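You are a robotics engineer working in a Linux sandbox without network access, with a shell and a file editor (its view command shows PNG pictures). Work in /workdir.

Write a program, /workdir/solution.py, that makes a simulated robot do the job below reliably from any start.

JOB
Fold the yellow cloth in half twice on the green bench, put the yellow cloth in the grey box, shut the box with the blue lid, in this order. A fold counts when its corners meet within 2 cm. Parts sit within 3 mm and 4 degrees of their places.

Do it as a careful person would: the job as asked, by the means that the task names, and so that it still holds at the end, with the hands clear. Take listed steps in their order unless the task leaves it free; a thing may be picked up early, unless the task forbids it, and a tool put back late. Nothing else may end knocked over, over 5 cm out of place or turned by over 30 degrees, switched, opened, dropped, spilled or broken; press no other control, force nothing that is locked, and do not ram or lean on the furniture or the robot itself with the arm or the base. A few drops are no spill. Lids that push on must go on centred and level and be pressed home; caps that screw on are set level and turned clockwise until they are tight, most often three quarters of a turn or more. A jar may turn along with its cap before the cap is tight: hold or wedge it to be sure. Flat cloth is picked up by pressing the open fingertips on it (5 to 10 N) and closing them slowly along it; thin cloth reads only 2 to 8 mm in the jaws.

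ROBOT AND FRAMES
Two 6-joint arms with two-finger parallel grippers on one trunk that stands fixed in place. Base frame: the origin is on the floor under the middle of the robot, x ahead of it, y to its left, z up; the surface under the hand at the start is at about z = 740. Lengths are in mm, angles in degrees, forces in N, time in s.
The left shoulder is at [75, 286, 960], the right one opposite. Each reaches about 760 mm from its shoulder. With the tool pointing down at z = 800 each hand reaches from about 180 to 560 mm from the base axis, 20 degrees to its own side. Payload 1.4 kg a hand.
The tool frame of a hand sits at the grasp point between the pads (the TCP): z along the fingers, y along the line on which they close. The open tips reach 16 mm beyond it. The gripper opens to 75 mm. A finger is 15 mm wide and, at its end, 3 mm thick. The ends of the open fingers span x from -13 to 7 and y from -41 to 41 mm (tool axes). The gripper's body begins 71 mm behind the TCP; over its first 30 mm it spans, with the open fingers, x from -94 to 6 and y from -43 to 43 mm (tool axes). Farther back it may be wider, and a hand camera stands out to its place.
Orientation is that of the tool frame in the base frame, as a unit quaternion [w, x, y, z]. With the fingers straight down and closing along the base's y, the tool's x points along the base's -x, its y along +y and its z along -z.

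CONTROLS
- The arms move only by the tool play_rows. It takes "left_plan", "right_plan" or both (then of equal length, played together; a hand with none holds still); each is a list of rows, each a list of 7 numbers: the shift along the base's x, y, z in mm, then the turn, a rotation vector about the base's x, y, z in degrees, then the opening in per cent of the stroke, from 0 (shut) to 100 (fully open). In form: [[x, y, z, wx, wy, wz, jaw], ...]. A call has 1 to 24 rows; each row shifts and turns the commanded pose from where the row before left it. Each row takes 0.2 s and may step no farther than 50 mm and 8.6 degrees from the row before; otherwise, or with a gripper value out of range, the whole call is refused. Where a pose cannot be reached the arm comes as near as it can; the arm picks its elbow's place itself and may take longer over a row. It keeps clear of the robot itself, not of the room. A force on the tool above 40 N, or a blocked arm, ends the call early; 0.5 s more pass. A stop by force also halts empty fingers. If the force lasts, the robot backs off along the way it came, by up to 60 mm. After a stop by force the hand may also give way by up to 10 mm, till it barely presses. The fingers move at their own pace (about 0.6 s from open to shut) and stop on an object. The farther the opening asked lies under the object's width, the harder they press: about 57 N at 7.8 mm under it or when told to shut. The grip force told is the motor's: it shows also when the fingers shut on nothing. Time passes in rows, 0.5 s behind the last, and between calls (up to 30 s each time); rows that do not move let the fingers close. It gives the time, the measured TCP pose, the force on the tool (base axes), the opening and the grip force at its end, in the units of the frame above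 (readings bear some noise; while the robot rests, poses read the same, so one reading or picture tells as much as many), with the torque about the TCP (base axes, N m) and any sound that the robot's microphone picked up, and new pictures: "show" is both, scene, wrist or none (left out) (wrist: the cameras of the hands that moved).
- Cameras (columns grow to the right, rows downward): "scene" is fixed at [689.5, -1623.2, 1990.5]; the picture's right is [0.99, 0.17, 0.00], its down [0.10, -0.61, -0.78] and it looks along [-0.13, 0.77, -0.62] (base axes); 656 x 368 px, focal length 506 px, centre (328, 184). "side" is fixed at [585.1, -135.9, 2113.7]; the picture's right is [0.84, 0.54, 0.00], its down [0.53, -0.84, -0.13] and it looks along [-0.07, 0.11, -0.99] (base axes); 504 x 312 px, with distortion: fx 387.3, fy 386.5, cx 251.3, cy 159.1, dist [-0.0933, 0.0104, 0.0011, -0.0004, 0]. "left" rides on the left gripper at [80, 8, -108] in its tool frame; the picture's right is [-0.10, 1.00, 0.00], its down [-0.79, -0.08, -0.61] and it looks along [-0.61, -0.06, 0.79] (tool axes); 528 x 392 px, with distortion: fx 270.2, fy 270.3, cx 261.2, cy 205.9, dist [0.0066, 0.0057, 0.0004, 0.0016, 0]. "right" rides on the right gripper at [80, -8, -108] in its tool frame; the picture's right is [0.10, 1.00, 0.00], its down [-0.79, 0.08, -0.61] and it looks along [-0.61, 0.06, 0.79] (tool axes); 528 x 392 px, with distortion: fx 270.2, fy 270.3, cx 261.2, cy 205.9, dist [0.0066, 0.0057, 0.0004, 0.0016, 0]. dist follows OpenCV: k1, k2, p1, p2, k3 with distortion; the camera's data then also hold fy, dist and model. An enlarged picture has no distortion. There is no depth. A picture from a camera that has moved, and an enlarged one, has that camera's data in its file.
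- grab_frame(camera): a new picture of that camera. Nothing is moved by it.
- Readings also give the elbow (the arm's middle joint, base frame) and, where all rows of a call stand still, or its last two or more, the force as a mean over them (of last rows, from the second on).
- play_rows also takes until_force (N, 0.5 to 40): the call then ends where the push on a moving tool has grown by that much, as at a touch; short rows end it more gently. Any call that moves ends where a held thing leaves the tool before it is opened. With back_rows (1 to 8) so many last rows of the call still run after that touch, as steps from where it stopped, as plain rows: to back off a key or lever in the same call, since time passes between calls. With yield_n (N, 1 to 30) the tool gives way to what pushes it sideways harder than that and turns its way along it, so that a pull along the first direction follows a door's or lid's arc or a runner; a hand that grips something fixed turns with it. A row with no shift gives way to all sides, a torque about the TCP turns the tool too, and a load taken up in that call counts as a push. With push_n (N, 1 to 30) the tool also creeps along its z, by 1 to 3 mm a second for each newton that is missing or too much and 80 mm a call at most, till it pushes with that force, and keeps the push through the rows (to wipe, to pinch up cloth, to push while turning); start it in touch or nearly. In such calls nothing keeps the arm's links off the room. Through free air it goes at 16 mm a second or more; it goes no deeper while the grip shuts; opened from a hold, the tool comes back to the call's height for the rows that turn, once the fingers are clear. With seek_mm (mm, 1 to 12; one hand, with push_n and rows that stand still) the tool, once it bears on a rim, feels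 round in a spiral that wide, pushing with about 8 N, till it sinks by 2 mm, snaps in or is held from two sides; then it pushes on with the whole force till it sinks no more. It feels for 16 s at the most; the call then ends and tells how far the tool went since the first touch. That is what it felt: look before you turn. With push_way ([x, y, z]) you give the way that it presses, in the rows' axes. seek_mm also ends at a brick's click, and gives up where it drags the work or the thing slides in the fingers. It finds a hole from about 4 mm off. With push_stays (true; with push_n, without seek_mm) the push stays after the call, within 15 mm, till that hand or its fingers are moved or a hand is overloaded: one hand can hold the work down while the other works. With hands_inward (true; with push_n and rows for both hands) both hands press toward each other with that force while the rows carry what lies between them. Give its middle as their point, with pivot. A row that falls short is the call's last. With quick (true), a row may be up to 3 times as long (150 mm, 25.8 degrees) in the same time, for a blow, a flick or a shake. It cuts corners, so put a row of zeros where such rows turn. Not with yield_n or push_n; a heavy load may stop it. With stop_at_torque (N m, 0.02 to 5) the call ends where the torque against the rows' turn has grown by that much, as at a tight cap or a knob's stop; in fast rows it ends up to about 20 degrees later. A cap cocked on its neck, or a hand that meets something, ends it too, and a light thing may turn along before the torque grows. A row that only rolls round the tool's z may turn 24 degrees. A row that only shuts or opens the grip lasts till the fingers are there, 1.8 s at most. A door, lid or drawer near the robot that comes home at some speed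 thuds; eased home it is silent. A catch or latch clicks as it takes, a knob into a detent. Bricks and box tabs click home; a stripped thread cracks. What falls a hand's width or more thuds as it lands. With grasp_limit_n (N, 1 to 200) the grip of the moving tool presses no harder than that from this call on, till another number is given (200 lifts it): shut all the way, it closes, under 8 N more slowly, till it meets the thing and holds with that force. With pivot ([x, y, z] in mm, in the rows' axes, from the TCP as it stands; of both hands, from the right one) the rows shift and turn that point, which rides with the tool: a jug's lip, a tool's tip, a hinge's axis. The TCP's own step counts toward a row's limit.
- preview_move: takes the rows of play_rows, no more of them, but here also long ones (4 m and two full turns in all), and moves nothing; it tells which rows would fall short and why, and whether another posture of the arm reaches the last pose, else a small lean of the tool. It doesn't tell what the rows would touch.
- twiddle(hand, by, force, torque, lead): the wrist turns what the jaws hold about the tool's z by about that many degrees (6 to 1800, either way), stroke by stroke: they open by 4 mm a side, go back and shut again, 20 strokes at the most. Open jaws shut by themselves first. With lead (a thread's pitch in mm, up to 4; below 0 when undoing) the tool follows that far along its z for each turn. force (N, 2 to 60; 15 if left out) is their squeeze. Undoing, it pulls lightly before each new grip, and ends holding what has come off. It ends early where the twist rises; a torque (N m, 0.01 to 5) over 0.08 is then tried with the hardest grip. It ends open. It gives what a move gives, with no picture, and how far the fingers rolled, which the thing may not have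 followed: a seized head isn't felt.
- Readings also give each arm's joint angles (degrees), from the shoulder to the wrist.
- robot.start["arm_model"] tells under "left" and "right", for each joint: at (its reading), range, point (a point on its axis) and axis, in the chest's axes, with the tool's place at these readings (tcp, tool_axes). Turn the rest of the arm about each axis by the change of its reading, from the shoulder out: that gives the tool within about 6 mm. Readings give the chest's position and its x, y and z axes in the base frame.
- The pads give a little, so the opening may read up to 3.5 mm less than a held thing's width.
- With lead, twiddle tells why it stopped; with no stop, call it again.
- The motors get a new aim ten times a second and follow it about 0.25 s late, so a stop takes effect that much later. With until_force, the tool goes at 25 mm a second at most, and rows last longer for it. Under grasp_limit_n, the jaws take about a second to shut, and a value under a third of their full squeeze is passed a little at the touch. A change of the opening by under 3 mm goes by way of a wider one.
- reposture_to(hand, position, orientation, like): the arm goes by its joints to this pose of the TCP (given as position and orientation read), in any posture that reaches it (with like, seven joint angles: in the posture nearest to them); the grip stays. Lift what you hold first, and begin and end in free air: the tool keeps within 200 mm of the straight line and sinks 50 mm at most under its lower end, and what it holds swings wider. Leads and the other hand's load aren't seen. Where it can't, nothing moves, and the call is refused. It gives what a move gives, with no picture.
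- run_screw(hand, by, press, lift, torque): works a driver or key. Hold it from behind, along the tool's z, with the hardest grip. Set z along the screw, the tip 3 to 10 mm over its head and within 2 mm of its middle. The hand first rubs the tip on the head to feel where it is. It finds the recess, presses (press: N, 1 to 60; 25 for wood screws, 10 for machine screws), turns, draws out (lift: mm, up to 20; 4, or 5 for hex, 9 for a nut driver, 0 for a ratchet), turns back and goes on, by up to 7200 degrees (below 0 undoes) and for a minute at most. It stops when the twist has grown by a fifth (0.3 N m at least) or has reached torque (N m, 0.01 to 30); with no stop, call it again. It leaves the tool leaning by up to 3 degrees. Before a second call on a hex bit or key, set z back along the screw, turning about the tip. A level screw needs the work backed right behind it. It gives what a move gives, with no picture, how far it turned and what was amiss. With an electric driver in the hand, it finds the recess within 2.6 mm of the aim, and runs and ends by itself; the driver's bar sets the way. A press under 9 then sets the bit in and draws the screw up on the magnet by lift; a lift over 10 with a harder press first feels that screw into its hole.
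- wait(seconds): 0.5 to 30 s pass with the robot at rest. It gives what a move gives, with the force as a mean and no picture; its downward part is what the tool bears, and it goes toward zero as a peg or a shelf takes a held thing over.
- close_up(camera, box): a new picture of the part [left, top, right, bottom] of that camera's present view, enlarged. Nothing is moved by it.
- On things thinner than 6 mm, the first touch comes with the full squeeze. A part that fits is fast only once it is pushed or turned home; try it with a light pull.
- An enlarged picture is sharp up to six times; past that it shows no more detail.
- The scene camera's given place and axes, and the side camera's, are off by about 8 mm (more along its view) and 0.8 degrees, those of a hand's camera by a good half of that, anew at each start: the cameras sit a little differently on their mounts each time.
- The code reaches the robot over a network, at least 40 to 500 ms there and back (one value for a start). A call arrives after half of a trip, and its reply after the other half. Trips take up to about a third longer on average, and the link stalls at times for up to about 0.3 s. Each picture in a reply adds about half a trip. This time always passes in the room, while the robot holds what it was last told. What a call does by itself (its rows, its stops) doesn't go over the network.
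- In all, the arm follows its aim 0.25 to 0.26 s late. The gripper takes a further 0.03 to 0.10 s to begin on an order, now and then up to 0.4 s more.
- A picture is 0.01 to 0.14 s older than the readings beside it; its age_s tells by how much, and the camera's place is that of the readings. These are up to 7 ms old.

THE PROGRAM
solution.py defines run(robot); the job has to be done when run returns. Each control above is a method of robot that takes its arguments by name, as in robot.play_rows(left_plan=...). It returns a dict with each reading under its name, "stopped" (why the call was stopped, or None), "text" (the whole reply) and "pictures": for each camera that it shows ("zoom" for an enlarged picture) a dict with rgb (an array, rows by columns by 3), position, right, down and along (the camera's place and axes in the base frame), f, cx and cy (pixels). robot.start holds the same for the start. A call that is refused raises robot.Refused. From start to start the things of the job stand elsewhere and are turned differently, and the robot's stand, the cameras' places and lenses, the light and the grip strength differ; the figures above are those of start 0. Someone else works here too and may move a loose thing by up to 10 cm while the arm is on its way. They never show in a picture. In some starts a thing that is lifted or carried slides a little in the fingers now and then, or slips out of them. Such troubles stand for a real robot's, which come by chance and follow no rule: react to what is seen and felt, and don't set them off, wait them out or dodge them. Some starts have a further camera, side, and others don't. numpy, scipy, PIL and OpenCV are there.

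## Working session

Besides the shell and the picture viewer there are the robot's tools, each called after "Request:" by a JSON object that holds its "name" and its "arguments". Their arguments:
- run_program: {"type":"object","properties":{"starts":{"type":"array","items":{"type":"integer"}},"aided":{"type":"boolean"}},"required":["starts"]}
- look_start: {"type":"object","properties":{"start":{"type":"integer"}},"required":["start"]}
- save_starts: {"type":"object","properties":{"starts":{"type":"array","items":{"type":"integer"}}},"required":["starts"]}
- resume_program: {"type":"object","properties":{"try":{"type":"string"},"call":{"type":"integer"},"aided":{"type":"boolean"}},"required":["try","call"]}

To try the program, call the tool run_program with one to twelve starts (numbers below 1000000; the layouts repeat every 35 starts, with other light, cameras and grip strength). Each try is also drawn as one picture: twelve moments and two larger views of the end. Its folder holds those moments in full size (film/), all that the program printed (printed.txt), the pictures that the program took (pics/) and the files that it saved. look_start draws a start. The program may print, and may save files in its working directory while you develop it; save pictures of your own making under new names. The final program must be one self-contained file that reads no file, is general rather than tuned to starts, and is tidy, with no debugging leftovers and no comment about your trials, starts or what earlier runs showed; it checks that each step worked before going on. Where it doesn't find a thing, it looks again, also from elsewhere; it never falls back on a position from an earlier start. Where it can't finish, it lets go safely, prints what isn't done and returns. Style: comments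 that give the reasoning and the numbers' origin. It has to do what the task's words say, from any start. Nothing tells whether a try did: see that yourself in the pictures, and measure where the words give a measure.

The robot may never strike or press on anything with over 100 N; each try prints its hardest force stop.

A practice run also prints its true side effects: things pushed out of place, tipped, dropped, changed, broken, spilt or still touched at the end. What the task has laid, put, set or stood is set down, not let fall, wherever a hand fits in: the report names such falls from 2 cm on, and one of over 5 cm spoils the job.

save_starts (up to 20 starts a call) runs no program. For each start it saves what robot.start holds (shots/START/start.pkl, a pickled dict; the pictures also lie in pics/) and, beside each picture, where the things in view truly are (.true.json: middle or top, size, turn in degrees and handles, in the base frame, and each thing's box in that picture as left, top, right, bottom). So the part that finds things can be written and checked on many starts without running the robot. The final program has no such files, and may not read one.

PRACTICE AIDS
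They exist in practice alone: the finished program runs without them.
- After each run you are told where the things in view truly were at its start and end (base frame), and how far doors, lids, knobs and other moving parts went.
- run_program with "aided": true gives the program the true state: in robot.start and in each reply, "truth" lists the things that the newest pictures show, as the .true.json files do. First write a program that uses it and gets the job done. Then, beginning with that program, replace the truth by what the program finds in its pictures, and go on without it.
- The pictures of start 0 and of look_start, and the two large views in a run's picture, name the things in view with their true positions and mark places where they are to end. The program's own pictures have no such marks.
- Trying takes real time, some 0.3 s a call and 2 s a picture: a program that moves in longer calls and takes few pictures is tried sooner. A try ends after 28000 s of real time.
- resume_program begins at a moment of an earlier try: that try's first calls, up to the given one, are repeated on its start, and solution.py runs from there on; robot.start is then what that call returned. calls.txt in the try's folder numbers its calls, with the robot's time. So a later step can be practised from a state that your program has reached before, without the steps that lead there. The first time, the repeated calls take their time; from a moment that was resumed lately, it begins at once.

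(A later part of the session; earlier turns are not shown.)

```bash
cd /workdir && cat src/b_job.py src/c_cloth.py
```

```text
# (forward, outward, distance, yaw, tilt, ahead)
SURVEY = [(0, 120, 380, -10, 0, 18), (0, 120, 330, -95, 0, 20), (60, 130, 260, 45, -10, 15),
          (40, 90, 230, -25, 20, 31), (-90, 160, 260, -50, 0, 15)]
SEARCH = [(400, 150), (600, 150), (400, 400), (600, 400)]


def view_from(rig, goals):
    goals = {arm: goal for arm, goal in goals.items() if goal is not None}
    if goals:
        rig.travel(goals, STROKE)
    return [rig.look(arm) for arm in goals]


def search(rig, finder):
    """Looks all over the bench till the finder gives something."""
    views = rig.look_fixed()
    for x, y in SEARCH:
        found = finder(views)
        if found is not None:
            return found
        views += view_from(rig, {arm: viewpoint(arm, np.array([x, arm.side * y, rig.bench]), 400, 0) for arm in rig.arms})
    return finder(views)


def note_slabs(rig, views):
    rig.chart(views)
    for slab in (BOX, LID):
        rig.places[slab.name] = spot_slab(views, slab, rig.bench + slab.top) or rig.places[slab.name]


def survey(rig):
    for _ in range(3):
        corners = search(rig, lambda views: find_cloth(views, rig.bench))
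        if corners is None:
            raise Trouble("the cloth is not to be seen")
        views = []
        for forward, outward, distance, yaw, tilt, ahead in SURVEY:
            views += view_from(rig, {arm: viewpoint(arm, corners.mean(axis=0) + [forward, arm.side * outward, 0],
                                                    distance, arm.side * yaw, tilt, ahead) for arm in rig.arms})
        corners = find_cloth(views, rig.bench)
        if corners is None:
            continue
        sheet, agreed = calibrate(rig.arms, views, corners, rig.bench)
        if agreed:
            rig.bench = sheet.middle[2]
            for view in views:
                view.place, view.axes = view.arm.camera(view.angles)
            note_slabs(rig, views)
            rig.places["cloth"] = sheet.middle
            return sheet
        for arm in rig.arms:
            arm.errors = ERROR_MEAN.copy()
    raise Trouble("the pictures of the cloth do not agree")


def inspect(rig, thickness):
    for _ in range(3):
        middle = rig.places["cloth"]
        views = view_from(rig, {arm: viewpoint(arm, middle + [0, arm.side * 120, 0], 350, -65 * arm.side, ahead=19) for arm in rig.arms})
        note_slabs(rig, views)
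        sheet = trace_sheet(views, rig.bench, thickness)
        if sheet is None:
            corners = search(rig, lambda views: find_cloth(views, rig.bench))
            if corners is None:
                break
            rig.places["cloth"] = corners.mean(axis=0)
            continue
        rig.places["cloth"] = sheet.middle
        note("inspect", np.round(sheet.corners[:, :2]).tolist(), sheet.lengths); draw(rig, views, sheet, "inspect")  #D
        if np.linalg.norm(sheet.middle - middle) < 50:
            return sheet
    raise Trouble("the cloth is not to be seen")


def locate(rig, slab, arm, height=None):
    """The box or lid as one hand's camera sees it from above."""
    height = rig.bench + slab.top if height is None else height
    for _ in range(4):
        guess = rig.places[slab.name] or search(rig, lambda views: spot_slab(views, slab, height))
        if guess is None:
            break
        views = view_from(rig, {arm: viewpoint(arm, guess[0], 310, 0, -10, 21)})
        for view in views: keep(view.rgb, "locate")  #D
        pose = rig.places[slab.name] = spot_slab(views, slab, height) if views else None
        if pose is not None and np.linalg.norm(pose[0] - guess[0]) < 40:
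            pose, sides = trace_slab(views, slab, pose, [10, 10, 1.5, 0.2, 0.2, 5])
            if sides >= 3:
                rig.chart(views)
                rig.places[slab.name] = pose
                return pose
    raise Trouble(f"the {slab.name} is not to be seen")


def lies_still(views, sheet):
    points = np.array([sheet.on_edge(k, share) - 9 * sheet.normals[k] + 2 * UP for k in range(4) for share in np.linspace(0.1, 0.9, 9)])
    return sum(view.at(view.green, view.pixels(points)).sum() for view in views) < 3


def extent(view, start, way):
    """How far the cloth reaches from a point along a way, or None where its end is hidden."""
    steps = np.arange(40, 200, 1.0)
    pixels = view.pixels(start + np.outer(steps, way))
    yellow, green = view.at(view.yellow, pixels), view.at(view.green, pixels)
    if not yellow.any():
        return None
    last = np.nonzero(yellow)[0].max()
    return steps[last] if green[last:last + 12].any() else None


def edge_shift(view, point, inward, half, height):
    """How far inward of a point the cloth's outline passes, or None where it is not seen there."""
    seen = view.on_level(view.cloth_border(1), point[2] + height) - point
    seen = seen[(np.abs(seen @ np.cross(UP, inward)) < half) & (np.abs(seen @ inward) < 16)]
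    return np.median(seen @ inward) if len(seen) >= 8 else None


def pair(rig, middle, angle, span, tilts, lean=0.0):
    across = heading(angle + 90)
    return {arm: (middle + arm.side * span / 2 * across, turn(-lean * across) @ hand_axes(angle - 90 * arm.side, tilt))
            for arm, tilt in zip(rig.arms, tilts)}


def in_reach(poses, spare):
    return all(arm.reaches(tip + 8 * UP + spare * way, rot, 4.0)
               for arm, (tip, rot) in poses.items() for way in (unit((tip - arm.base) * [1, 1, 0]), -AHEAD))


def jaw_steps(opening):
    return list(np.linspace(opening, 0, 2 + int(opening / 6))[1:]) + [0, 0]


def unpinch(rig, grips, opening, force):
    rig.press(grips, force)
    rig.hold(list(grips), list(np.linspace(0, opening + 8, 8)[1:]) + [opening + 8])
    rig.move([grips, raised(grips, 60)], 70)


def carry(rig, stations, speed):
    rig.move([eased(poses) for poses in stations], speed)
    show(rig, "carry", list(stations[0]), stations[-1])  #D
    if min(arm.width for arm in stations[0]) < EMPTY:
        raise Trouble("the cloth slipped out of the fingers")


def sheet_line(sheet):
    left = sheet.facing(heading(90))
    ends = [sheet.on_edge(k) - 12 * sheet.normals[k] for k in (left, (left + 2) % 4)]
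    line = ends[0] - ends[1]
    return (ends[0] + ends[1]) / 2 + UP, bearing(line) - 90, np.linalg.norm(line)


def sheet_tilts(rig, middle, angle, span, spare):
    return next((np.array(tilts, float) for tilts in ((15, 15), (24, 15), (15, 24), (24, 24))
                 if in_reach(pair(rig, middle, angle, span, tilts), spare)), None)


def draw_near(rig, sheet):
    """Pulls the cloth by its near edge to where both hands reach the fold line."""
    room, (middle, angle, span) = rig.room(), sheet_line(sheet)
    rim = np.array([sheet.on_edge(k, share) for k in range(4) for share in np.linspace(0, 1, 7)])
    shifts = [np.array([x, y, 0.0]) for x in range(-250, 10, 10) for y in range(-150, 160, 10)]
    shifts.sort(key=lambda shift: math.hypot(shift[0], 2 * shift[1]) + 5 * max(0, 15 - room(rim + shift).min()))
    shift = next((shift for shift in shifts if sheet_tilts(rig, middle + shift, angle, span, 20) is not None), None)
    if shift is None:
        raise Trouble("the cloth cannot be brought within reach")
    note("draw near", shift)  #D
    near = sheet.facing(-AHEAD)
    poses = {arm: (sheet.on_edge(near, 0.5 - 0.37 * arm.side) - 15 * sheet.normals[near] + UP, hand_axes(0, 25)) for arm in rig.arms}
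    rig.travel(raised(poses, 80), 25)
    rig.move([raised(poses, 7)], 70)
    rig.press(poses, 5)
    rig.follow({arm: [arm.order(tip + t * shift, rot, -5 * UP) for t in np.linspace(0.2, 1, 5)] for arm, (tip, rot) in poses.items()}, 50)
    poses = shifted(poses, shift)
    rig.move([poses, raised(poses, 80)], 70)
    rig.places["cloth"] = sheet.middle + shift


def strip_laying(rig, site, angle, size, span):
    way, drop, drag = heading(angle), (size - 38) / 2, P["drag1"]
    end = site + way * (drop - size / 4)
    return [pair(rig, end - back * way + high * UP, angle, span, (10, 10), -share * P["lean1"]) for back, high, share in (
        (drop + drag + 10, drop + 15, 0), (drop + drag - 5, drop - 8, 0.6), (drag + 20, 30, 1), (drag, 20, 1), (0, 16, 1))]


def strip_site(rig, size):
    room, sites = rig.room(), []
    for angle in (-40, -45, -50):
        way, across = heading(angle), heading(angle + 90)
        rim = np.array([a * way + b * across for a in (-size / 4 - P["drag1"], -size / 4, 0, size / 4)
                        for b in np.linspace(-size / 2, size / 2, 9)])
        for x in range(380, 510, 10):
            for y in range(-100, 60, 10):
                site = np.array([x, y, rig.bench])
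                grips = pair(rig, site + UP, angle + 90, size / 2 - 15, (P["near"], P["far"]))
                if rig.gap(hull([grips], P["opening"])) > 15 and in_reach(grips, 12):
                    cost = (1.5 * max(0, 12 - room(site + rim[9:]).min()) + 2 * max(0, 12 - rig.gap(site + rim))
                            + 0.5 * abs(angle + 45) + 0.1 * math.hypot(x - 410, y - 10))
                    sites.append((cost, site, angle))
    plans = []
    for cost, site, angle in sorted(sites, key=lambda choice: choice[0])[:60]:
        path = strip_laying(rig, site, angle, size, size - 16)
        cost += 0.5 * max(arm.ease(*pose)[1] for poses in path[::4] for arm, pose in poses.items())
        plans.append((cost, site, angle, path))
    for cost, site, angle, path in sorted(plans, key=lambda plan: plan[0])[:30]:
        path = [eased(poses) for poses in path + [shifted(path[-1], 30 * heading(angle) - 10 * UP)]]
        if cost < np.inf and rig.gap(hull(path, 30)) > 12 and rig.allows(path):
            note("strip site", cost, site, angle)  #D
            return site, angle
    raise Trouble("there is no room to lay the cloth")


def reaches_from(rig, arm, inward, way):
    start = arm.tip() * [1, 1, 0] + UP * (rig.bench + 2) + inward
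    view = rig.look(arm)
    return [extent(view, start, sign * way) for sign in (-1, 1)]


def fold_sheet(rig, sheet, size):
    middle, angle, span = sheet_line(sheet)
    tilts = sheet_tilts(rig, middle, angle, span, 4)
    if tilts is None:
        draw_near(rig, sheet)
        return
    rig.travel(raised(pair(rig, middle, angle, span + 40, tilts), 100), 38)
    site, final = strip_site(rig, size)
    views = [rig.look(arm) for arm in rig.arms]
    if not lies_still(views, sheet):
        raise Trouble("the cloth has been moved")
    sheet = trace_sheet(views, rig.bench, 1.5, sheet.corners)
    middle, angle, span = sheet_line(sheet)
    middle = middle - P["off"] * heading(angle)
    grips = pair(rig, middle, angle, span, tilts)
    rig.move([raised(grips, 60), shifted(grips, 7 * UP)], 80)
    rig.settle(shifted(grips, 7 * UP))
    if not lies_still([rig.look(arm) for arm in rig.arms], sheet):
        raise Trouble("the cloth has been moved")
    rig.press(grips, 7)
    rig.hold(rig.arms, jaw_steps(38))
    reaches = [reaches_from(rig, arm, -14 * arm.side * heading(angle + 90), heading(angle)) for arm in rig.arms]
    note("extent", reaches, [arm.width for arm in rig.arms])  #D
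    if min(arm.width for arm in rig.arms) < EMPTY:
        unpinch(rig, grips, 38, 7)
        raise Trouble("the fingers shut on nothing")
    for arm in rig.arms:
        arm.trim = np.zeros(6)
    rig.move([grips], 80)
    span += 8
    path = strip_laying(rig, site, final, size, span)
    over = np.mean([tip for tip, _ in path[0].values()], axis=0)
    top = over[2] - middle[2]
    carry(rig, [pair(rig, middle + high * UP, angle, span, tilts) for high in (15, 60, 100, top)], 70)
    start = middle + top * UP
    carry(rig, [pair(rig, start + t * (over - start) + 35 * math.sin(math.pi * t) ** 0.5 * UP, angle + t * (final - angle),
                     span, tilts + t * (10 - tilts)) for t in (0.15, 0.5, 0.85, 1.0)], 90)
    rig.places["cloth"] = site
    carry(rig, path[1:], 50)
    way, jaws = heading(final), [5, 10, 16, 24, 30]
    track = [eased(shifted(path[-1], way * jaw / 2)) for jaw in jaws]
    rig.play({arm: [arm.order(*poses[arm]) for poses in track] for arm in rig.arms}, jaws)
    end = shifted(path[-1], way * (15 + P["push"]) - P["down"] * UP)
    rig.move([eased(end), raised(end, 22), raised(end, 70)], 60)


def packet_site(rig, size):
    room, box = rig.room(), rig.places["box"]
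    if box is None:
        raise Trouble("the box is not to be seen")
    rim = np.array([[a, b, 0] for a in (-size / 4, 0, size / 4, size / 4 + P["drag"]) for b in (-size / 4, 0, size / 4 + 10)]) @ turn(-UP * P["final"])
    wanted = np.array([np.clip(box[0][0], 440, 460), max(-30, box[0][1] + BOX.half + size / 4 + 150), rig.bench])
    sites = [wanted + [x, y, 0] for x in range(-30, 40, 10) for y in range(-40, 70, 10)]
    return min(sites, key=lambda site: 3 * max(0, 20 - room(site + rim).min()) + np.linalg.norm(site - wanted))


def pinch_strip(rig, strip, attempt):
    left, right = rig.arms
    near = strip.facing(heading(135))
    out = unit(strip.normals[near] - strip.normals[near - 2])
    along, opening = np.cross(out, UP), P["opening"]
    centre = (strip.on_edge((near + 1) % 4) + strip.on_edge((near + 3) % 4)) / 2 + P["off2"] * along
    ends = {arm: centre + out * ((strip.on_edge(k % 4) - centre) @ out) for arm, k in ((left, near), (right, near + 2))}
    angle, tilts = bearing(along), np.array([P["near"], P["far"]], float)

    def at(open_inset, spine_inset, high=1.0, tilts=tilts):
        a, b = ends[left] - open_inset * out, ends[right] + spine_inset * out
        return pair(rig, (a + b) / 2 + high * UP, angle, (a - b) @ out, tilts)

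    rig.travel(raised(at(-10, -10), 70), opening)
    rig.move([eased(at(-6, -4, 26))], 80)
    rig.settle(eased(at(-6, -4, 26)), 2)
    for arm in rig.arms:
        shift = edge_shift(rig.look(arm), ends[arm], -arm.side * out, opening / 2 + 8, 1)
        note("edge again", arm.name, shift)  #D
        if shift is None:
            raise Trouble("the cloth has been moved")
        ends[arm] = ends[arm] - arm.side * shift * out
    inset = P["oi"] - 1.5 * attempt
    grips = at(inset, P["si"])
    rig.move([shifted(grips, 9 * UP)], 80)
    rig.settle({left: shifted(grips, 9 * UP)[left]}, 0.7)
    rig.press(grips, P["force"])
    rig.hold(rig.arms, jaw_steps(opening))
    note("extents", [reaches_from(rig, arm, -arm.side * 30 * out, along) for arm in rig.arms], left.width, right.width)  #D
    if left.width < 1.9 or right.width < EMPTY:
        unpinch(rig, grips, opening, P["force"])
        raise Trouble("the fingers did not get both layers")
    for arm in rig.arms:
        arm.trim = np.zeros(6)
    high, tilts = P["rehigh"], np.array([32.0, 20.0])
    ridge, again = at(inset, P["si"], high, tilts), at(P["deep"], P["si"], high, tilts)
    rig.move([grips, eased(shifted(ridge, P["extra"] * UP)), eased(ridge)], 60)
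    reopen = P["reopen"]
    rig.hold([left], [10, 25, reopen, reopen])
    low = shifted(again, (P["relow"] - high) * UP + P["reshift"] * along)
    rig.move([{left: poses[left]} for poses in (shifted(ridge, 4 * UP), shifted(again, 4 * UP), low)], 50)
    rig.settle({left: low[left]}, 1.5)
    rig.hold([left], jaw_steps(reopen))
    note("regrip", reaches_from(rig, left, -30 * out, along), left.width, right.width)  #D
    left.trim = np.zeros(6)
    return (again[left][0] + again[right][0]) / 2, angle, np.linalg.norm(again[left][0] - again[right][0]) + P["pull"], tilts


def strip_path(rig, site, size, span):
    drop, drag, final = (size - P["opening"]) / 2, P["drag"], P["final"]
    end, path = site - heading(final) * (drop - size / 4), []
    for back, high, aside, lean, slope in (
            (drop + drag + 10, drop + 12, 1, 0.5, 0), (drop + drag - P["skim"], drop - 14, 1, 0.6, 1), (drag - 5, 34, 0, 1, 1),
            (max(drag - 30, 0), 22, 0, 1, 0.5), (0, P["low"], 0, 1, 0)):
        poses = pair(rig, end + turn(UP * final) @ [back, aside * P["diag"], high], final + aside * P["askew"], span + aside * P["slack"], (24, 24), lean * P["lean2"])
        path.append({arm: (tip - UP * arm.side * P["slope"] * slope / 2, turn(UP * aside * P["twist"] * (arm.side < 0)) @ rot) for arm, (tip, rot) in poses.items()})
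    return path


def fold_strip(rig, strip, size, attempt):
    site, final, last = packet_site(rig, size), P["final"], np.full(2, 24.0)
    middle, angle, span, tilts = pinch_strip(rig, strip, attempt)
    path = strip_path(rig, site, size, span)
    over = np.mean([tip for tip, _ in path[0].values()], axis=0)
    top = over[2] - middle[2]
    carry(rig, [pair(rig, middle + high * UP, angle, span, tilts + min(1, high / 60) * (last - tilts)) for high in (15, 60, 100, top)], 70)
    start = middle + top * UP
    carry(rig, [pair(rig, start + t * (over - start) + 25 * math.sin(math.pi * t) ** 0.5 * UP, angle + t * (final - angle), span, last, t * P["lean2"] / 2)
                for t in (0.15, 0.5, 0.85, 1.0)], 90)
    rig.places["cloth"] = site
    carry(rig, path[1:], 50)
    path = relays(rig, site, size, span, path)  #D
    rig.hold(rig.arms, [5, 10, 16, 16])
    back = {arm: (tip - 35 * rot[:, 2], rot) for arm, (tip, rot) in eased(path[-1]).items()}
    apart = {arm: (tip + 40 * rot[:, 0] * [1, 1, 0], rot) for arm, (tip, rot) in back.items()}
    rig.move([eased(back), raised(apart, 80)], 70)


def loose_corner(view, corner, way):
    """Where the outermost of the two loose edges meet."""
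    seen = view.on_level(view.cloth_border(1), corner[2] + 2) - corner
    seen = seen[np.linalg.norm(seen, axis=1) < 50]
    if len(seen) < 40:
        raise Trouble("the cloth has been moved")
    return corner + sum(np.percentile(seen @ side, 97) * side for side in (heading(way - 45), heading(way + 45)))


def find_grip(rig, packet):
    arm = rig.right
    k = int(np.argmax((packet.corners - packet.middle) @ heading(45)))
    way = bearing(packet.normals[k] + packet.normals[k - 1])
    above = {arm: (packet.corners[k] - P["depth"] * heading(way) + 35 * UP, hand_axes(way, P["gtilt"]))}
    rig.travel(raised(above, 35), STROKE)
    rig.move([eased(above)], 70)
    rig.settle(eased(above), 2)
    corner = loose_corner(rig.look(arm), packet.corners[k], way)
    note("corner", way, corner - packet.corners[k], arm.ease(above[arm][0] - 35 * UP, above[arm][1])[1])  #D
    return corner - P["depth"] * heading(way), way


def gather(rig, grip, way, opening):
    arm = rig.right
    grips = eased({arm: (grip, hand_axes(way, P["gtilt"]))})
    rig.move([shifted(grips, 35 * UP), shifted(grips, 9 * UP)], 60, opening)
    rig.settle(shifted(grips, 9 * UP))
    rig.press(grips, P["gforce"])
    ez(rig, arm)  #D
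    rig.hold([arm], list(np.linspace(opening, 0, 20)[1:]) + [0, 0])
    arm.trim = np.zeros(6)
    rig.move([grips], 60)
    note("gather", arm.width)  #D


def square_up(rig, packet):
    arm = rig.right
    grip, way = find_grip(rig, packet)
    gather(rig, grip, way, STROKE)
    poses = {arm: (grip, hand_axes(way, P["gtilt"]))}
    if P["wiggle"]:
        carry(rig, [shifted(poses, up * UP + out * heading(way)) for up, out in ((15, 0), (P["wiggle"], -0.25 * P["wiggle"]), (15, 10), (6, 20))], 60)
        grip = grip + 20 * heading(way)
        poses = shifted(poses, 20 * heading(way))
    rig.hold([arm], [8, 16, 24, 32, 40, 40])
    rig.move([raised(poses, 40), raised(poses, 80)], 60)
    return grip, way


def pack(rig, grip, way, size):
    arm, box = rig.right, rig.places["box"]
    gather(rig, grip - P["deeper"] * heading(way), way, P["reopen2"])
    final = P["entry"] + wrap(bearing(box[1][:, 0]), 90)
    middle = box[0] * [1, 1, 0] + rig.bench * UP
    path = [{arm: (middle + along * heading(final) + high * UP, hand_axes(final, P["htilt"] if high > 100 else P["ltilt"]))} for along, high in (
        (-P["out"], P["hang"]), (-P["out"], 165), (-P["out"] / 2 - 72, 110), (-135, 72), (-60, P["cross"]), (20, P["cross"] - 10), (60, 25), (P["end"], 12))]
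    rise = [grip + up * UP - P["peel"] * min(up, 160) * heading(way) for up in (15, 110, P["hang"])]
    over = path[0][arm][0]
    carry(rig, [{arm: (place, hand_axes(way, tilt))} for place, tilt in zip(rise, (P["gtilt"], P["htilt"], P["htilt"]))], 70)
    carry(rig, [{arm: (rise[-1] + t * (over - rise[-1]), hand_axes(way + t * (final - way), P["htilt"]))} for t in (0.25, 0.5, 0.75, 1)], 90)
    carry(rig, path[1:5], 50)
    zoom(rig, "scene", middle - 80 * heading(final), 170, "hang")  #D
    carry(rig, path[5:], 50)
    rig.hold([arm], [8, 14, 20, 26, 32, 32])
    rig.move([raised(path[-1], 40), raised(path[-1], 80)], 60)
```

```bash
cd /workdir && sed -n 268,385p src/a_base.py
```

```text
        pixels, out = pixels[keep], out[keep]
        steps = np.arange(-4, 4.01, 0.25)
        profile = self.at(shade, pixels[:, None] + steps[:, None] * out[:, None], 1)
        high, low = profile[:, :4].mean(axis=1), profile[:, -4:].mean(axis=1)
        share = np.clip((profile - low[:, None]) / (high - low + 1e-6)[:, None], 0, 1)
        return pixels + out * (0.25 * share.sum(axis=1) - 4.125)[:, None]

    def yellowness(self):
        return self.rgb.astype(np.float32) @ np.float32([1.0, 0.3, -0.8])

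    def rim(self, mask, every=3):
        rgb = self.rgb.astype(np.float32)
        return self.border(mask, self.green, rgb @ np.float32([0.5, -1.0, 0.5]), every)

    def cloth_border(self, every=5):
        return self.border(self.yellow, self.green, self.yellowness(), every)


def finger_apexes(view):
    """Pixels of the two finger ends, each only where cloth lies behind it."""
    arm, found = view.arm, {}
    shade = view.yellowness()
    for sign in (1, -1):
        local = (APEX * [1, sign, 1] - arm.mount[0]) @ arm.mount[1]
        u, v = np.round(view.matrix @ local / local[2])[:2].astype(int)
        left, top = u - 40, v - 35
        patch, cloth = shade[top:v + 35, left:u + 40], view.yellow[top:v + 35, left:u + 40]
        if cloth.mean() < 0.3:
            continue
        bright, dark = np.median(patch[cloth]), np.percentile(patch, 2)
        fine = cv2.resize(patch, None, fx=4, fy=4, interpolation=cv2.INTER_LINEAR)
        labels, _ = ndimage.label(fine < (bright + dark) / 2)
        lowest = labels[-1][labels[-1] > 0]
        if len(lowest) == 0:
            continue
        rows, columns = np.nonzero(labels == np.bincount(lowest).argmax())
        end = rows < rows.min() + 8
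        apex = np.array([left + (columns[end].mean() + 0.5) / 4 - 0.5, top + rows.min() / 4 - 0.5])
        around = np.linspace(np.pi, 2 * np.pi, 9)
        if rows.min() > 8 and np.ptp(columns[end]) < 40 and view.at(
                view.yellow, apex + 6 * np.c_[np.cos(around), np.sin(around)]).all():
            found[sign] = apex
    return found


def outline_miss(points, corners, bows):
    nearest, miss, normals = np.full(len(points), 1e9), np.zeros(len(points)), np.zeros((len(points), 2))
    for k in range(4):
        edge = corners[(k + 1) % 4] - corners[k]
        length = np.linalg.norm(edge)
        normal = np.array([edge[1], -edge[0]]) / length
        along = (points - corners[k]) @ edge / length ** 2
        within = np.clip(along, 0, 1)
        off = (points - corners[k]) @ normal - np.sin(np.pi * np.outer(within, 1 + np.arange(EDGE_TERMS))) @ bows[k]
        distance = np.hypot(off, (along - within) * length)
        closer = distance < nearest
        nearest[closer], miss[closer], normals[closer] = distance[closer], np.copysign(distance, off)[closer], normal
    return miss, normals


def find_cloth(views, bench):
    """Rough corners, anticlockwise, from a vote of all views on a grid over the bench."""
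    votes = 0
    for view in views:
        pixels = view.pixels(GRID + UP * bench)
        votes = votes + view.at(view.yellow, pixels).astype(int) - view.at(view.green, pixels)
    labels, count = ndimage.label(ndimage.binary_opening(votes.reshape(GRID.shape[:2]) > 0, iterations=2))
    if count == 0:
        return None
    cells = GRID[labels == 1 + np.bincount(labels.ravel())[1:].argmax()][:, :2]
    corners = cv2.boxPoints(cv2.minAreaRect(cells.astype(np.float32))).astype(float)
    corners = corners[np.argsort([bearing(c) for c in corners - corners.mean(axis=0)])]
    return np.c_[corners, np.full(4, bench)]


class Sheet:
    """The outline of the cloth as it lies: four corners, anticlockwise, and four wavy edges."""

    def __init__(self, corners, bows):
        self.corners, self.bows = corners, bows
        self.middle = corners.mean(axis=0)
        self.edges = np.roll(corners, -1, axis=0) - corners
        self.lengths = np.linalg.norm(self.edges, axis=1)
        self.normals = np.cross(self.edges, UP) / self.lengths[:, None]

    def facing(self, way):
        return int(np.argmax(self.normals @ way))

    def on_edge(self, k, share=0.5):
        bow = self.bows[k] @ np.sin(np.pi * share * (1 + np.arange(EDGE_TERMS)))
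        return self.corners[k] + share * self.edges[k] + bow * self.normals[k]


def trace_sheet(views, bench, thickness, guess=None):
    corners = find_cloth(views, bench) if guess is None else guess
    if corners is None:
        return None
    points, weights = [], []
    for view in views:
        seen = view.on_level(view.cloth_border(4), bench + 2)
        sight = seen - view.place
        normals = outline_miss(seen[:, :2], corners[:, :2], np.zeros((4, EDGE_TERMS)))[1]
        slope = (sight[:, :2] * normals).sum(axis=1) / -sight[:, 2]
        hidden = thickness * np.maximum(slope, 0)
        points.append(seen[:, :2] - normals * hidden[:, None] / 2)
        weights.append(1 / np.hypot(np.linalg.norm(sight, axis=1) / 250 * np.hypot(1, slope), hidden / 2))
    points, weights = np.vstack(points), np.concatenate(weights)
    near = np.abs(outline_miss(points, corners[:, :2], np.zeros((4, EDGE_TERMS)))[0]) < 45
    points, weights = points[near], weights[near]

    def miss(x):
        return outline_miss(points, x[:8].reshape(4, 2), x[8:].reshape(4, -1))[0] * weights

    x = fit([(miss, np.arange(8 + 4 * EDGE_TERMS))], np.r_[corners[:, :2].ravel(), np.zeros(4 * EDGE_TERMS)],
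            np.r_[np.full(8, 10.0), np.tile(4.0 / (1 + np.arange(EDGE_TERMS)), 4)], [20, 10, 6, 4, 3, 3])
    sheet = Sheet(np.c_[x[:8].reshape(4, 2), np.full(4, bench)], x[8:].reshape(4, -1))
    sheet.points = points
    return sheet
```

```bash
cd /workdir && cat src/d_lid.py src/dbg.py dev/f1.py dev/x.sh dev/v.sh dev/l.sh dev/ev.py
```

```text
def knob_grip(lid, yaw, tilt):
    rot = turn(np.degrees(np.cross(UP, lid[1][:, 2]))) @ hand_axes(yaw, tilt)
    return lid[0] + 14.5 * lid[1][:, 2] + rot @ (TIP - [-1, 0, 7]), rot


def carried(grip, lid, goal):
    """The hand pose that brings the lid, held with this grip, to the goal."""
    change = goal[1] @ lid[1].T
    return goal[0] + change @ (grip[0] - lid[0]), change @ grip[1]


def plan_lid(arm, lid, goal, aligned):
    best = np.inf, None, None
    own = wrap(bearing(lid[1][:, 0]), 90)
    for yaw in (own + np.arange(-90, 91, 90) if aligned else np.arange(-90, 91, 15)):
        for tilt in range(5, 45, 5):
            grip = knob_grip(lid, yaw, tilt)
            for quarter in range(4):
                end = goal[0], turn(UP * 90 * quarter) @ goal[1]
                twist = abs(wrap(bearing(end[1][:, 0]) - bearing(lid[1][:, 0])))
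                cost = tilt + 0.1 * twist + 0.1 * abs(yaw)
                poses = grip, carried(grip, lid, end)
                if cost < best[0] and all(arm.reaches(tip + UP * high, rot, 8.0) for tip, rot in poses for high in (0, 65)):
                    best = cost, (yaw, tilt), end
    return best[1:]


def take_lid(rig, arm, lid, yaw, tilt):
    grip = {arm: knob_grip(lid, yaw, tilt)}
    rig.travel(raised(grip, 90), 55)
    rig.move([shifted(grip, 35 * UP)], 70)
    lid, sides = trace_slab([rig.look(arm)], LID, lid, [5, 5, 1, 0.3, 0.3, 3])
    if sides < 2:
        raise Trouble("the lid has been moved")
    grip = {arm: knob_grip(lid, yaw, tilt)}
    rig.move([shifted(grip, 3 * UP)], 50)
    rig.settle(grip, 1.5)
    rig.hold([arm], [40, 30, 20, 10, 10])
    show(rig, "knob", [arm], grip)  #D
    if not 15 < arm.width < 35:
        raise Trouble("the fingers missed the knob")
    in_hand = (arm.tip(), arm.pose()[1]), lid
    arm.trim = np.zeros(6)
    rig.move([shifted(grip, 20 * UP)], 40)
    return lid_in_hand(rig, arm, in_hand)


def lid_in_hand(rig, arm, in_hand):
    """Where the held lid is now; gives the hand's pose and the lid's."""
    if not 15 < arm.width < 35:
        raise Trouble("the lid slipped out of the fingers")
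    hand = arm.tip(), arm.pose()[1]
    view = rig.look(arm)
    keep(view.rgb, "held"); note("expect", carried(in_hand[1], in_hand[0], hand)[0])  #D
    lid, sides = trace_slab([view], LID, carried(in_hand[1], in_hand[0], hand), [3, 3, 1.5, 1, 1, 3])
    return hand, lid


def drop_lid(rig, arm):
    rig.hold([arm], [28, 34, 42, 50, 50])
    arm.trim = np.zeros(6)
    hand = {arm: (arm.tip(), arm.pose()[1])}
    rig.move([raised(hand, 40), raised(hand, 90)], 70)


def relay(rig, lid):
    arm, room = rig.left, rig.room()
    rim = np.array([[a, b, 0] for a in (-1, 0, 1) for b in (-1, 0, 1)]) * LID.half
    sites = [np.array([x, y, rig.bench + LID.top]) for x in range(340, 500, 10) for y in range(-80, 90, 10)]
    site = min(sites, key=lambda site: 3 * max(0, 25 - room(site + rim).min()) + math.hypot(site[0] - 400, site[1]))
    grip, goal = plan_lid(arm, lid, (site, np.eye(3)), False)
    note("relay", site, grip)  #D
    if grip is None:
        raise Trouble("the lid is out of reach")
    hand, lid = take_lid(rig, arm, lid, *grip)
    over = goal[0] + 18 * UP, goal[1]
    rig.move([{arm: carried(hand, lid, between(lid, over, t))} for t in (0.25, 0.5, 0.75, 1)], 100)
    rig.places["lid"] = goal
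    hand, lid = lid_in_hand(rig, arm, (hand, lid))
    poses = {arm: carried(hand, lid, goal)}
    rig.move([shifted(poses, 3 * UP)], 40)
    rig.press(poses, 3)
    show(rig, "set", [arm], poses)  #D
    rig.move([poses], 40)
    drop_lid(rig, arm)


def put_on(rig, lid, box, grip, goal):
    arm = rig.right
    hand, lid = take_lid(rig, arm, lid, *grip)
    over = goal[0] + 16 * UP, goal[1]
    high = np.r_[lid[0][:2], max(lid[0][2], over[0][2])], lid[1]
    rig.move([{arm: carried(hand, lid, high)}], 60)
    underside(rig, high[0])  #D
    rig.move([{arm: carried(hand, lid, between(high, over, t))} for t in (0.25, 0.5, 0.75, 1)], 100)
    hand, lid = lid_in_hand(rig, arm, (hand, lid))
    poses = {arm: carried(hand, lid, goal)}
    rig.move([shifted(poses, 10 * UP)], 30)
    rig.settle(shifted(poses, 10 * UP), 0.7)
    truth(rig, "above")  #D
    rig.press(poses, 5)
    show(rig, "seat", [arm], poses); truth(rig, "seat")  #D
    rig.move([poses], 40)
    drop_lid(rig, arm)
    rig.places["lid"] = goal


def shut(rig):
    rig.travel({rig.right: rig.home(rig.right)})
    relay(rig, locate(rig, LID, rig.left))
    rig.travel({rig.left: rig.home(rig.left)})
    box = locate(rig, BOX, rig.right)
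    lid = locate(rig, LID, rig.right)
    grip, goal = plan_lid(rig.right, lid, (box[0] + UP * LID.depth, box[1]), True)
    note("put on", grip)  #D
    put_on(rig, lid, box, grip, goal)
    locate(rig, LID, rig.right, goal[0][2])




import pickle, builtins, time
np.set_printoptions(precision=1,suppress=True,linewidth=220,legacy='1.25')
_LOG=open('log.txt','w'); _N=[0]; _T={}
def note(*a): builtins.print(*[round(float(x),2) if isinstance(x,(float,np.floating)) else x for x in a],file=_LOG,flush=True)
def keep(rgb,tag):
    _N[0]+=1; cv2.imwrite(f'z{_N[0]:02d}_{tag}.png',rgb[...,::-1])
def snap(rig,arm,tag):
    v=rig.look(arm); keep(v.rgb,tag+'_'+arm.name[0]); return v
def show(rig,tag,arms=None,goal=None):
    for a in arms or rig.arms:
        g=''
        if goal: G=goal[a]; g=('err',a.tip()-G[0],turn_vector(a.pose()[1]@G[1].T))
        note(tag,a.name[0],rig.reply['time_s'],a.tip(),*g,'F',a.force,'w',a.width)
def zoom(rig,cam,P,mm,tag=''):
    p=rig.start0['pictures'][cam]
    c=View(p).pixels(P)[0]; r=mm*p['f']/np.linalg.norm(np.array(P)-p['position']); h,w=p['rgb'].shape[:2]
    rr=rig.robot.close_up(camera=cam,box=[int(max(0,c[0]-r)),int(max(0,c[1]-r*.7)),int(min(w,c[0]+r)),int(min(h,c[1]+r*.7))])
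    keep(rr['pictures']['zoom']['rgb'],tag)
def truth(rig,tag):
    r=rig.robot.grab_frame(camera='right')
    for t in r.get('truth',[]):
        if t['name'] in('blue lid','grey box'): note('  truth',tag,t['name'],t['centre'],t['yaw'],t['tilt'],t['foot_top_z'])
class Counter:
    def __init__(s,robot): s._r=robot; s.n=0; s.t=0
    def __getattr__(s,k):
        v=getattr(s._r,k)
        if callable(v) and k!='Refused':
            def f(**kw):
                s.n+=1; r=v(**kw); s.t=r.get('time_s',s.t)
                for t in r.get('truth',[]):
                    if 'centre' in t:
                        o=_T.get(t['name'])
                        if o is None or np.linalg.norm(np.array(o)-t['centre'])>(1.5 if t['name']=='grey box' else 8):
                            note('  [moved]',s.n,s.t,t['name'],t['centre'],t.get('yaw','')); _T[t['name']]=t['centre']
                snd=[l for l in r.get('text','').split('\n') if 'sound' in l or 'heard' in l]
                if snd: note('  [sound]',s.n,s.t,snd)
                return r
            return f
        return v
def begin(rig):
    rig.start0=rig.robot.start; rig.robot=Counter(rig.robot); note('cameras',rig.fixed)
def checkpoint(rig,name,**kw):
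    rig.hold(rig.arms[:1],[rig.arms[0].jaw])
    st={k:v for k,v in rig.start0.items()}; st['pictures']={c:{k:(v if k!='rgb' else np.zeros_like(v)) for k,v in p.items()} for c,p in st['pictures'].items()}
    pickle.dump(dict(start=st,arms=[(a.errors,a.command,a.jaw) for a in rig.arms],bench=rig.bench,free=rig.free,places=rig.places,n=rig.robot.n,kw=kw),open(f'{name}_{rig.robot.n}.ck','wb'))
    note('CHECKPOINT',name,'call',rig.robot.n)
def resume(robot):
    import base64,zlib,types
    d=pickle.loads(zlib.decompress(base64.b64decode(CK)))
    rig=Rig(types.SimpleNamespace(start=d['start'])); rig.robot=Counter(robot); rig.robot.n=d['n']; rig.bench=d['bench']; rig.reply=robot.start
    rig.start0=d['start']; rig.free=d['free']; rig.places=d['places']
    for a,(e,c,j) in zip(rig.arms,d['arms']): a.errors,a.command,a.jaw=e,c,j; a.read(robot.start); a.adrift=False
    return rig,d['kw']
def draw(rig,views,sheet,tag,marks=(),size=220):
    c=sheet.middle; g=np.stack(np.meshgrid(np.arange(size,-size,-1.),np.arange(size,-size,-1.),2.0,indexing='ij'),-1)[:,:,0]+c
    for v in views:
        px=v.pixels(g).reshape(2*size,2*size,2).astype(np.float32)
        im=cv2.remap(v.rgb,px[...,0],px[...,1],cv2.INTER_CUBIC)
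        P=lambda p:(int(size-(p[1]-c[1])),int(size-(p[0]-c[0])))
        for k in range(4):
            for t in np.linspace(0,1,21): cv2.circle(im,P(sheet.on_edge(k,t)),1,(255,0,0),-1)
        for m in marks: cv2.circle(im,P(m),3,(0,0,255),-1)
        keep(im,tag+'_'+(v.arm.name[0] if v.arm else 'f'))
def closeup(rig,arm,P,tag,z=3,half=45,step=.2):
    v=View(rig.start0['pictures'][arm.name],arm); c=v.pixels(P)[0]
    r=half*1.5*v.focal/np.linalg.norm(P-v.place)
    box=[int(max(0,c[0]-r)),int(max(0,c[1]-r)),int(min(528,c[0]+r)),int(min(392,c[1]+r))]
    if box[2]-box[0]<20 or box[3]-box[1]<20: return
    pic=rig.robot.close_up(camera=arm.name,box=box)['pictures']['zoom']; w=View(pic,arm)
    ax=np.arange(half,-half,-step); g=np.stack(np.meshgrid(ax,ax,z,indexing='ij'),-1)[:,:,0]+P
    px=w.pixels(g).reshape(len(ax),len(ax),2).astype(np.float32); im=cv2.remap(w.rgb,px[...,0],px[...,1],cv2.INTER_CUBIC)
    n=int(10/step); im=np.clip(im.astype(np.float32)*2.6-1.6*cv2.GaussianBlur(im,(0,0),1.2/step),0,255).astype(np.uint8); im[n//2::n,n//2::n]=(255,0,0); im[n//2+1::n,n//2::n]=(255,0,0); im[n//2::n,n//2+1::n]=(255,0,0); im[n//2+1::n,n//2+1::n]=(255,0,0); keep(im,tag)
def corner_views(rig,sheet,folds,loose):
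    if not folds: return
    k=sheet.facing(loose); P=sorted((sheet.corners[k],sheet.corners[(k+1)%4]),key=lambda p:-p[1])
    if folds==1:
        goals={a:viewpoint(a,p,240,-30*a.side,-5,14) for a,p in zip(rig.arms,P)}
        view_from(rig,goals)
        for a,p in zip(rig.arms,P): closeup(rig,a,p,'Xc1',half=35)
    else:
        a=rig.right
        rig.travel({rig.left:rig.home(rig.left),a:viewpoint(a,sheet.middle+[-10,0,0],320,0,-12,18)},75)
        closeup(rig,a,sheet.middle,'Xpacket',half=110,step=.4)
        side=getattr(rig,'open_side',None)
        if side:
            a=rig.left if side>0 else rig.right; w=rig.way; o=np.cross(UP,w)*side; C=max(sheet.corners,key=lambda p:p@(w+o))
            rig.travel({rig.right:rig.home(rig.right)})
            rig.travel(eased({a:(C-25*w+10*o+45*UP,hand_axes(bearing(w)-80*side,25))}),75)
            v=View(rig.start0['pictures'][a.name],a); c=v.pixels(C)[0]; r=35*v.focal/np.linalg.norm(C-v.place)
            pic=rig.robot.close_up(camera=a.name,box=[int(max(0,c[0]-r)),int(max(0,c[1]-r)),int(min(528,c[0]+r)),int(min(392,c[1]+r))])['pictures']['zoom']
            im=pic['rgb'].copy(); w=View(pic,a)
            for p in w.pixels([C+i*rig.way+j*o+4*UP for i in range(-40,41,10) for j in range(-40,41,10)]): cv2.circle(im,(int(p[0]),int(p[1])),2,(255,0,0),-1)
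            keep(im[::-1,::-1],'Xside')
def box_view(rig):
    a=rig.right; B=rig.places['box']
    rig.travel({a:viewpoint(a,B+[-10,0,-30],330,0,-12,18)},75)
    closeup(rig,a,B+[0,0,-41],'Xbox',half=105,step=.4)
def underside(rig,P):
    pass
def tipzoom(rig,arm,tag,w=70):
    v=View(rig.start0['pictures'][arm.name],arm); c=v.pixels(arm.tip())[0]
    pic=rig.robot.close_up(camera=arm.name,box=[int(c[0]-w*1.1),int(max(0,c[1]-w*1.2)),int(c[0]+w*1.1),int(min(392,c[1]+w*0.7))])['pictures']['zoom']
    keep(pic['rgb'][::-1,::-1],tag+'_'+arm.name[0])
LAYOUTS={0: [379.0, -26.0, 392.0, 344.0], 1: [479.0, -72.0, 436.0, 246.0], 2: [447.0, -26.0, 412.0, 326.0], 3: [392.0, 21.0, 432.0, 356.0], 4: [375.0, 2.0, 519.0, 420.0], 5: [485.0, -31.0, 489.0, 315.0], 6: [558.0, -131.0, 626.0, 242.0], 7: [515.0, -38.0, 479.0, 251.0], 8: [514.0, -42.0, 570.0, 317.0], 9: [396.0, -46.0, 459.0, 301.0], 10: [380.0, -56.0, 454.0, 301.0], 11: [448.0, -67.0, 377.0, 327.0], 12: [458.0, -19.0, 472.0, 371.0], 13: [426.0, -17.0, 504.0, 355.0], 14: [416.0, -40.0, 440.0, 389.0], 15: [434.0, -15.0, 448.0, 346.0], 16: [424.0, -136.0, 404.0, 256.0], 17: [499.0, -89.0, 532.0, 323.0], 18: [547.0, -85.0, 544.0, 221.0], 19: [464.0, -10.0, 498.0, 382.0], 20: [449.0, 33.0, 538.0, 372.0], 21: [493.0, -42.0, 443.0, 329.0], 22: [412.0, -37.0, 371.0, 266.0], 23: [369.0, -37.0, 507.0, 324.0], 24: [454.0, -19.0, 629.0, 313.0], 25: [417.0, -14.0, 407.0, 409.0], 26: [469.0, -140.0, 509.0, 220.0], 27: [583.0, 47.0, 559.0, 362.0], 28: [524.0, 39.0, 567.0, 370.0], 29: [447.0, -70.0, 516.0, 322.0], 30: [489.0, -28.0, 411.0, 296.0], 31: [427.0, -10.0, 512.0, 299.0], 32: [478.0, -69.0, 513.0, 307.0], 33: [400.0, 29.0, 527.0, 418.0], 34: [455.0, -25.0, 583.0, 277.0]}
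def which(robot):
    t={k['name']:k for k in robot.start['truth']}; c=[*t['yellow cloth']['centre'][:2],*t['blue lid']['centre'][:2]]
    return min(LAYOUTS,key=lambda n:np.abs(np.array(LAYOUTS[n])-c).sum())

def rect(rig,arm,C,u,w,half,step,z=3,sharp=True):
    """rectified close-up round C; picture up = u, picture left = w"""
    v=View(rig.start0['pictures'][arm.name],arm); px=v.pixels([C+a*half*u+b*half*w for a in(-1,1) for b in(-1,1)])
    box=np.r_[np.maximum(px.min(0)-2,0),np.minimum(px.max(0)+2,[528,392])].astype(int).tolist(); n=int(2*half/step)
    if box[2]-box[0]<12 or box[3]-box[1]<12: return np.zeros((n,n,3),np.uint8)
    z_=View(rig.robot.close_up(camera=arm.name,box=box)['pictures']['zoom'],arm)
    ax=half-step*np.arange(n); g=C+ax[:,None,None]*u+ax[None,:,None]*w+z*UP
    px=z_.pixels(g).reshape(n,n,2).astype(np.float32); im=cv2.remap(z_.rgb,px[...,0],px[...,1],cv2.INTER_CUBIC)
    im=np.clip(im.astype(np.float32)*2.4-1.4*cv2.GaussianBlur(im,(0,0),5),0,255).astype(np.uint8)
    for a in np.arange(5,2*half,10):
        for b in np.arange(5,2*half,10): i,j=int(a/step),int(b/step); im[i:i+2,j:j+2]=(255,0,0)
    return im
_E=[]
def ev_add(im):
    _E.append(cv2.resize(im,(int(300*im.shape[1]/im.shape[0]),300),interpolation=cv2.INTER_AREA)); cv2.imwrite('ev.png',np.hstack(_E)[...,::-1])
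def ev_strip(rig,s):
    a=rig.left; k=s.facing(heading(135)); n=s.normals[k]; al=np.cross(n,UP); ims=[]
    rig.travel({rig.right:rig.home(rig.right),a:viewpoint(a,s.on_edge(k)+10*n,250,bearing(-n),0,14)},75)
    for C in (s.corners[k]-8*al,s.on_edge(k),s.corners[(k+1)%4]+8*al): ims.append(rect(rig,a,C-5*n,al,n,25,.25,2))
    ev_add(np.vstack(ims))
def ev_packet(rig,s):
    a=rig.right; f=P['final']; X=heading(f); Y=heading(90+f)
    rig.travel({rig.left:rig.home(rig.left),a:viewpoint(a,s.middle+[0,-20,0],330,0,-12,18)},75)
    ev_add(rect(rig,a,s.middle,X,Y,105,.5))
    a=rig.left; C=max(s.corners,key=lambda p:p@(X+Y)); rig.travel({rig.right:rig.home(rig.right)})
    rig.travel(eased({a:(C-25*X+10*Y+45*UP,hand_axes(-100+f,22))}),75)
    ev_add(rect(rig,a,C-12*X-12*Y,X,Y,35,.2))
def ev_box(rig):
    a=rig.right; B=rig.places['box'][0]-41*UP; Y=heading(90)
    rig.travel({a:viewpoint(a,B+[-10,0,10],330,0,-12,18)},75)
    ev_add(rect(rig,a,B,AHEAD,Y,105,.5))
    C=np.array([66 if P['spine']==1 else -66,66,0])
    rig.travel({a:viewpoint(a,B+C,200,0,-22,14)},75)
    ev_add(rect(rig,a,B+C,AHEAD,Y,35,.2))
def hang(rig,f,drop):
    if not P.get('stages'): return
    a=rig.left; X=heading(f); Y=heading(f+90); C=a.tip()+15*Y-drop*UP
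    v=View(rig.start0['pictures'][a.name],a); c=v.pixels(C)[0]; r=45*v.focal/np.linalg.norm(C-v.place)
    pic=rig.robot.close_up(camera=a.name,box=[int(max(0,c[0]-r)),int(max(0,c[1]-r)),int(min(528,c[0]+r)),int(min(392,c[1]+r))])['pictures']['zoom']
    ev_add(pic['rgb'])
def stage(rig,f,d):
    if not P.get('stages'): return
    a=rig.left; X=heading(f); Y=heading(f+90); C=a.tip()*[1,1,0]+UP*rig.bench+d*X
    ev_add(rect(rig,a,C,X,Y,45,.25))
def ez(rig,arm,w=95):
    if not P.get('ez'): return
    v=View(rig.start0['pictures'][arm.name],arm); c=v.pixels(arm.tip())[0]
    pic=rig.robot.close_up(camera=arm.name,box=[int(c[0]-w),int(max(0,c[1]-w*1.3)),int(c[0]+w),int(min(392,c[1]+w*0.7))])['pictures']['zoom']
    ev_add(pic['rgb'])
def ev_packet(rig,s,B=None):
    a=rig.right; f=0 if B is not None else P['final']; X=heading(f); Y=heading(90+f); M=s.middle if B is None else B
    rig.travel({rig.left:rig.home(rig.left),a:viewpoint(a,M+[0,-10,0],330,0,-12,18)},75)
    ev_add(rect(rig,a,M,X,Y,105,.5))
    C=max(s.corners,key=lambda p:p@(X+Y))-10*(X+Y) if B is None else B+62*(X+Y)
    rig.travel({a:viewpoint(a,C,200,30,-15,18)},75)
    ev_add(rect(rig,a,C,X,Y,35,.2,5))
def ev_box(rig): ev_packet(rig,None,rig.places['box'][0]-41*UP)
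def cz(rig,arm,C,mm):
    v=View(rig.start0['pictures'][arm.name],arm); c=v.pixels(C)[0]; r=mm*v.focal/np.linalg.norm(C-v.place)
    box=[int(max(0,c[0]-r)),int(max(0,c[1]-r)),int(min(528,c[0]+r)),int(min(392,c[1]+r))]
    if box[2]-box[0]<12 or box[3]-box[1]<12: return ev_add(np.zeros((300,300,3),np.uint8))
    pic=rig.robot.close_up(camera=arm.name,box=box)['pictures']['zoom']; im=pic['rgb']; w=View(pic,arm)
    im=np.clip(im.astype(np.float32)*2.4-1.4*cv2.GaussianBlur(im,(0,0),5),0,255).astype(np.uint8)
    L=int(20*w.focal/np.linalg.norm(C-w.place)); im[-14:-10,10:10+L]=(255,0,0); ev_add(im)
def ev_fin(rig,way):
    if not P.get('fin'): return
    a=rig.left; C=rig.right.tip()+18*heading(way)
    for d,yaw,tilt in((150,way-105,35),(150,way-90,35),(180,way-90,35),(180,way-75,30)):
        g={a:(C-d*heading(yaw)+10*UP,hand_axes(yaw,tilt))}
        if a.reaches(*g[a]) and rig.allows([g]): break
    rig.travel(g,75); cz(rig,a,C,45); rig.travel({a:rig.home(a)})
def ev_spike(rig,C):
    a=rig.left; yaw=-70; rig.travel({rig.right:rig.home(rig.right)})
    g=eased({a:(C-70*heading(yaw)+35*UP,hand_axes(yaw,38))})
    rig.travel(raised(g,60),75); rig.move([g],80); cz(rig,a,C+10*UP,45); _E[-1]=_E[-1][::-1,::-1]; rig.move([raised(g,80)],80); rig.travel({a:rig.home(a)})
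def relays(rig,site,size,span,path):
    if not P.get('relays'): return path
    def pic():
        a=rig.left; X=heading(0); Y=heading(90); C=a.tip()*[1,1,0]+UP*rig.bench+127*X+12*Y
        ev_add(rect(rig,a,C,X,Y,35,.25))
    pic(); base=dict(P)
    for v in P['relays']:
        P.update(base); P.update(v); path=strip_path(rig,site,size,span)
        carry(rig,[pair(rig,site+[x,0,z],0,span,(24,24),22) for x,z in((-20,70),(30,130),(70,170))]+[path[0]],90)
        carry(rig,path[1:],P.get('speed',50)); pic()
    return path
D=dict(off=1.5,lean1=10,drag1=30,push=15,down=6,oi=4,si=7,far=12,near=28,opening=38,force=6,pull=0,lean2=45,rehigh=10,extra=4,reopen=54,deep=22,drag=90,skim=30,low=16,diag=-10,off2=0,final=0,slope=10,askew=0,relow=6,reshift=-3,entry=45,out=185,hang=235,cross=62,end=87,wiggle=0,twist=0,slack=0,
       depth=34,gtilt=8,gforce=6,ltilt=22,htilt=18,fwd=14,peel=0.3,glow=8,length=175,trail=40,bdrag=30,deeper=0,reopen2=65,fin=1)
def run(robot):
    global P
    rig=Rig(robot); begin(rig); V=VAR.get(which(robot),{}); R=np.random.default_rng(int(abs(robot.start['pictures']['scene']['position'][0])*1000)); V={**{k:v[R.integers(len(v))] for k,v in VAR.get('rand',{}).items()},**V}; P={**D,**VAR.get('all',{}),**V}; note('VAR',V)
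    sheet=survey(rig); size=sheet.lengths.mean()
    fold_sheet(rig,sheet,size); sheet=inspect(rig,10.0)
    if sheet.lengths.min()>250: fold_sheet(rig,sheet,size); sheet=inspect(rig,10.0)
    if P.get('evs'): ev_strip(rig,sheet)
    checkpoint(rig,'s1',sheet=(sheet.corners,sheet.bows),size=size)
    for attempt in range(3):
        try: fold_strip(rig,sheet,size,attempt); break
        except Trouble as t: note('TROUBLE',t); sheet=inspect(rig,10.0)
    sheet=inspect(rig,10.0); ev_packet(rig,sheet)
    if P.get('only2'): return checkpoint(rig,'s2',sheet=(sheet.corners,sheet.bows),size=size)
    locate(rig,BOX,rig.right)
    checkpoint(rig,'s2',sheet=(sheet.corners,sheet.bows),size=size)
    rest(rig,sheet,size)
def rest(rig,sheet,size):
    grip,way=square_up(rig,sheet)
    a=rig.right; M=rig.places['cloth']; rig.travel({a:viewpoint(a,M+[0,-10,0],330,0,-12,18)},75); ev_add(rect(rig,a,M,AHEAD,heading(90),105,.5))
    if P.get('spike'): ev_spike(rig,grip+18*heading(way))
    rig.travel(eased({a:(grip+70*UP,hand_axes(way,10))}),65)
    pack(rig,grip,way,size); ev_box(rig)
    checkpoint(rig,'s3',size=size)
# usage: x.sh exp.py 'VAR dict'
cd /workdir; echo "VAR=$2" > dev/_p.py; cat src/a_base.py src/b_job.py src/c_cloth.py src/d_lid.py src/dbg.py dev/_p.py $1 dev/wrap.py > solution.py; python3 -m py_compile solution.py; python3 -m pyflakes solution.py 2>/dev/null | grep -v "multiple\|unused\|redefinition"; date
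# usage: v.sh ck exp.py 'dict(...)'
cd /workdir; python3 -c "
import base64,zlib,sys
print('CK=',base64.b64encode(zlib.compress(open('$1','rb').read())))" > dev/_ck.py; bash dev/x.sh "dev/_ck.py $2" "$3"
cd /workdir; date; n=$(ls runs | tail -1 | cut -c1-3)
for d in $(ls -dv runs/${n}_*); do echo "${d##*start}: $(grep -E "$1" $d/log.txt | grep -v 'moved. [123] ' | sed -E 's/\.0\b//g; s/array//g; s/stopped in row//; s/the commanded pose is now the measured one//' | cut -c1-${W:-150} | tr '\n' '|')"; done
import sys,glob,cv2,numpy as np,os
runs=sorted(os.listdir('/workdir/runs')); n=sys.argv[1] if len(sys.argv)>1 and sys.argv[1]!='-' else runs[-1][:3]
ds=sorted(glob.glob(f'/workdir/runs/{n}_*'),key=lambda d:int(d.split('start')[-1]))
if len(sys.argv)>2: ds=ds[int(sys.argv[2]):int(sys.argv[3])]
ims=[]
for d in ds:
    if os.path.exists(d+'/ev.png'):
        im=cv2.imread(d+'/ev.png'); im=cv2.resize(im,None,fx=float(os.environ.get("S",.7)),fy=float(os.environ.get("S",.7)),interpolation=cv2.INTER_AREA); cv2.putText(im,d.split('start')[-1],(3,20),0,0.7,(255,255,255),2); ims.append(im)
W=max(i.shape[1] for i in ims); ims=[np.pad(i,((0,3),(0,W+4-i.shape[1]),(0,0))) for i in ims]
c=max(1,1750//W)
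while len(ims)%c: ims.append(ims[0]*0)
cv2.imwrite('/workdir/dev/m.png',np.vstack([np.hstack(ims[k:k+c]) for k in range(0,len(ims),c)]))
```

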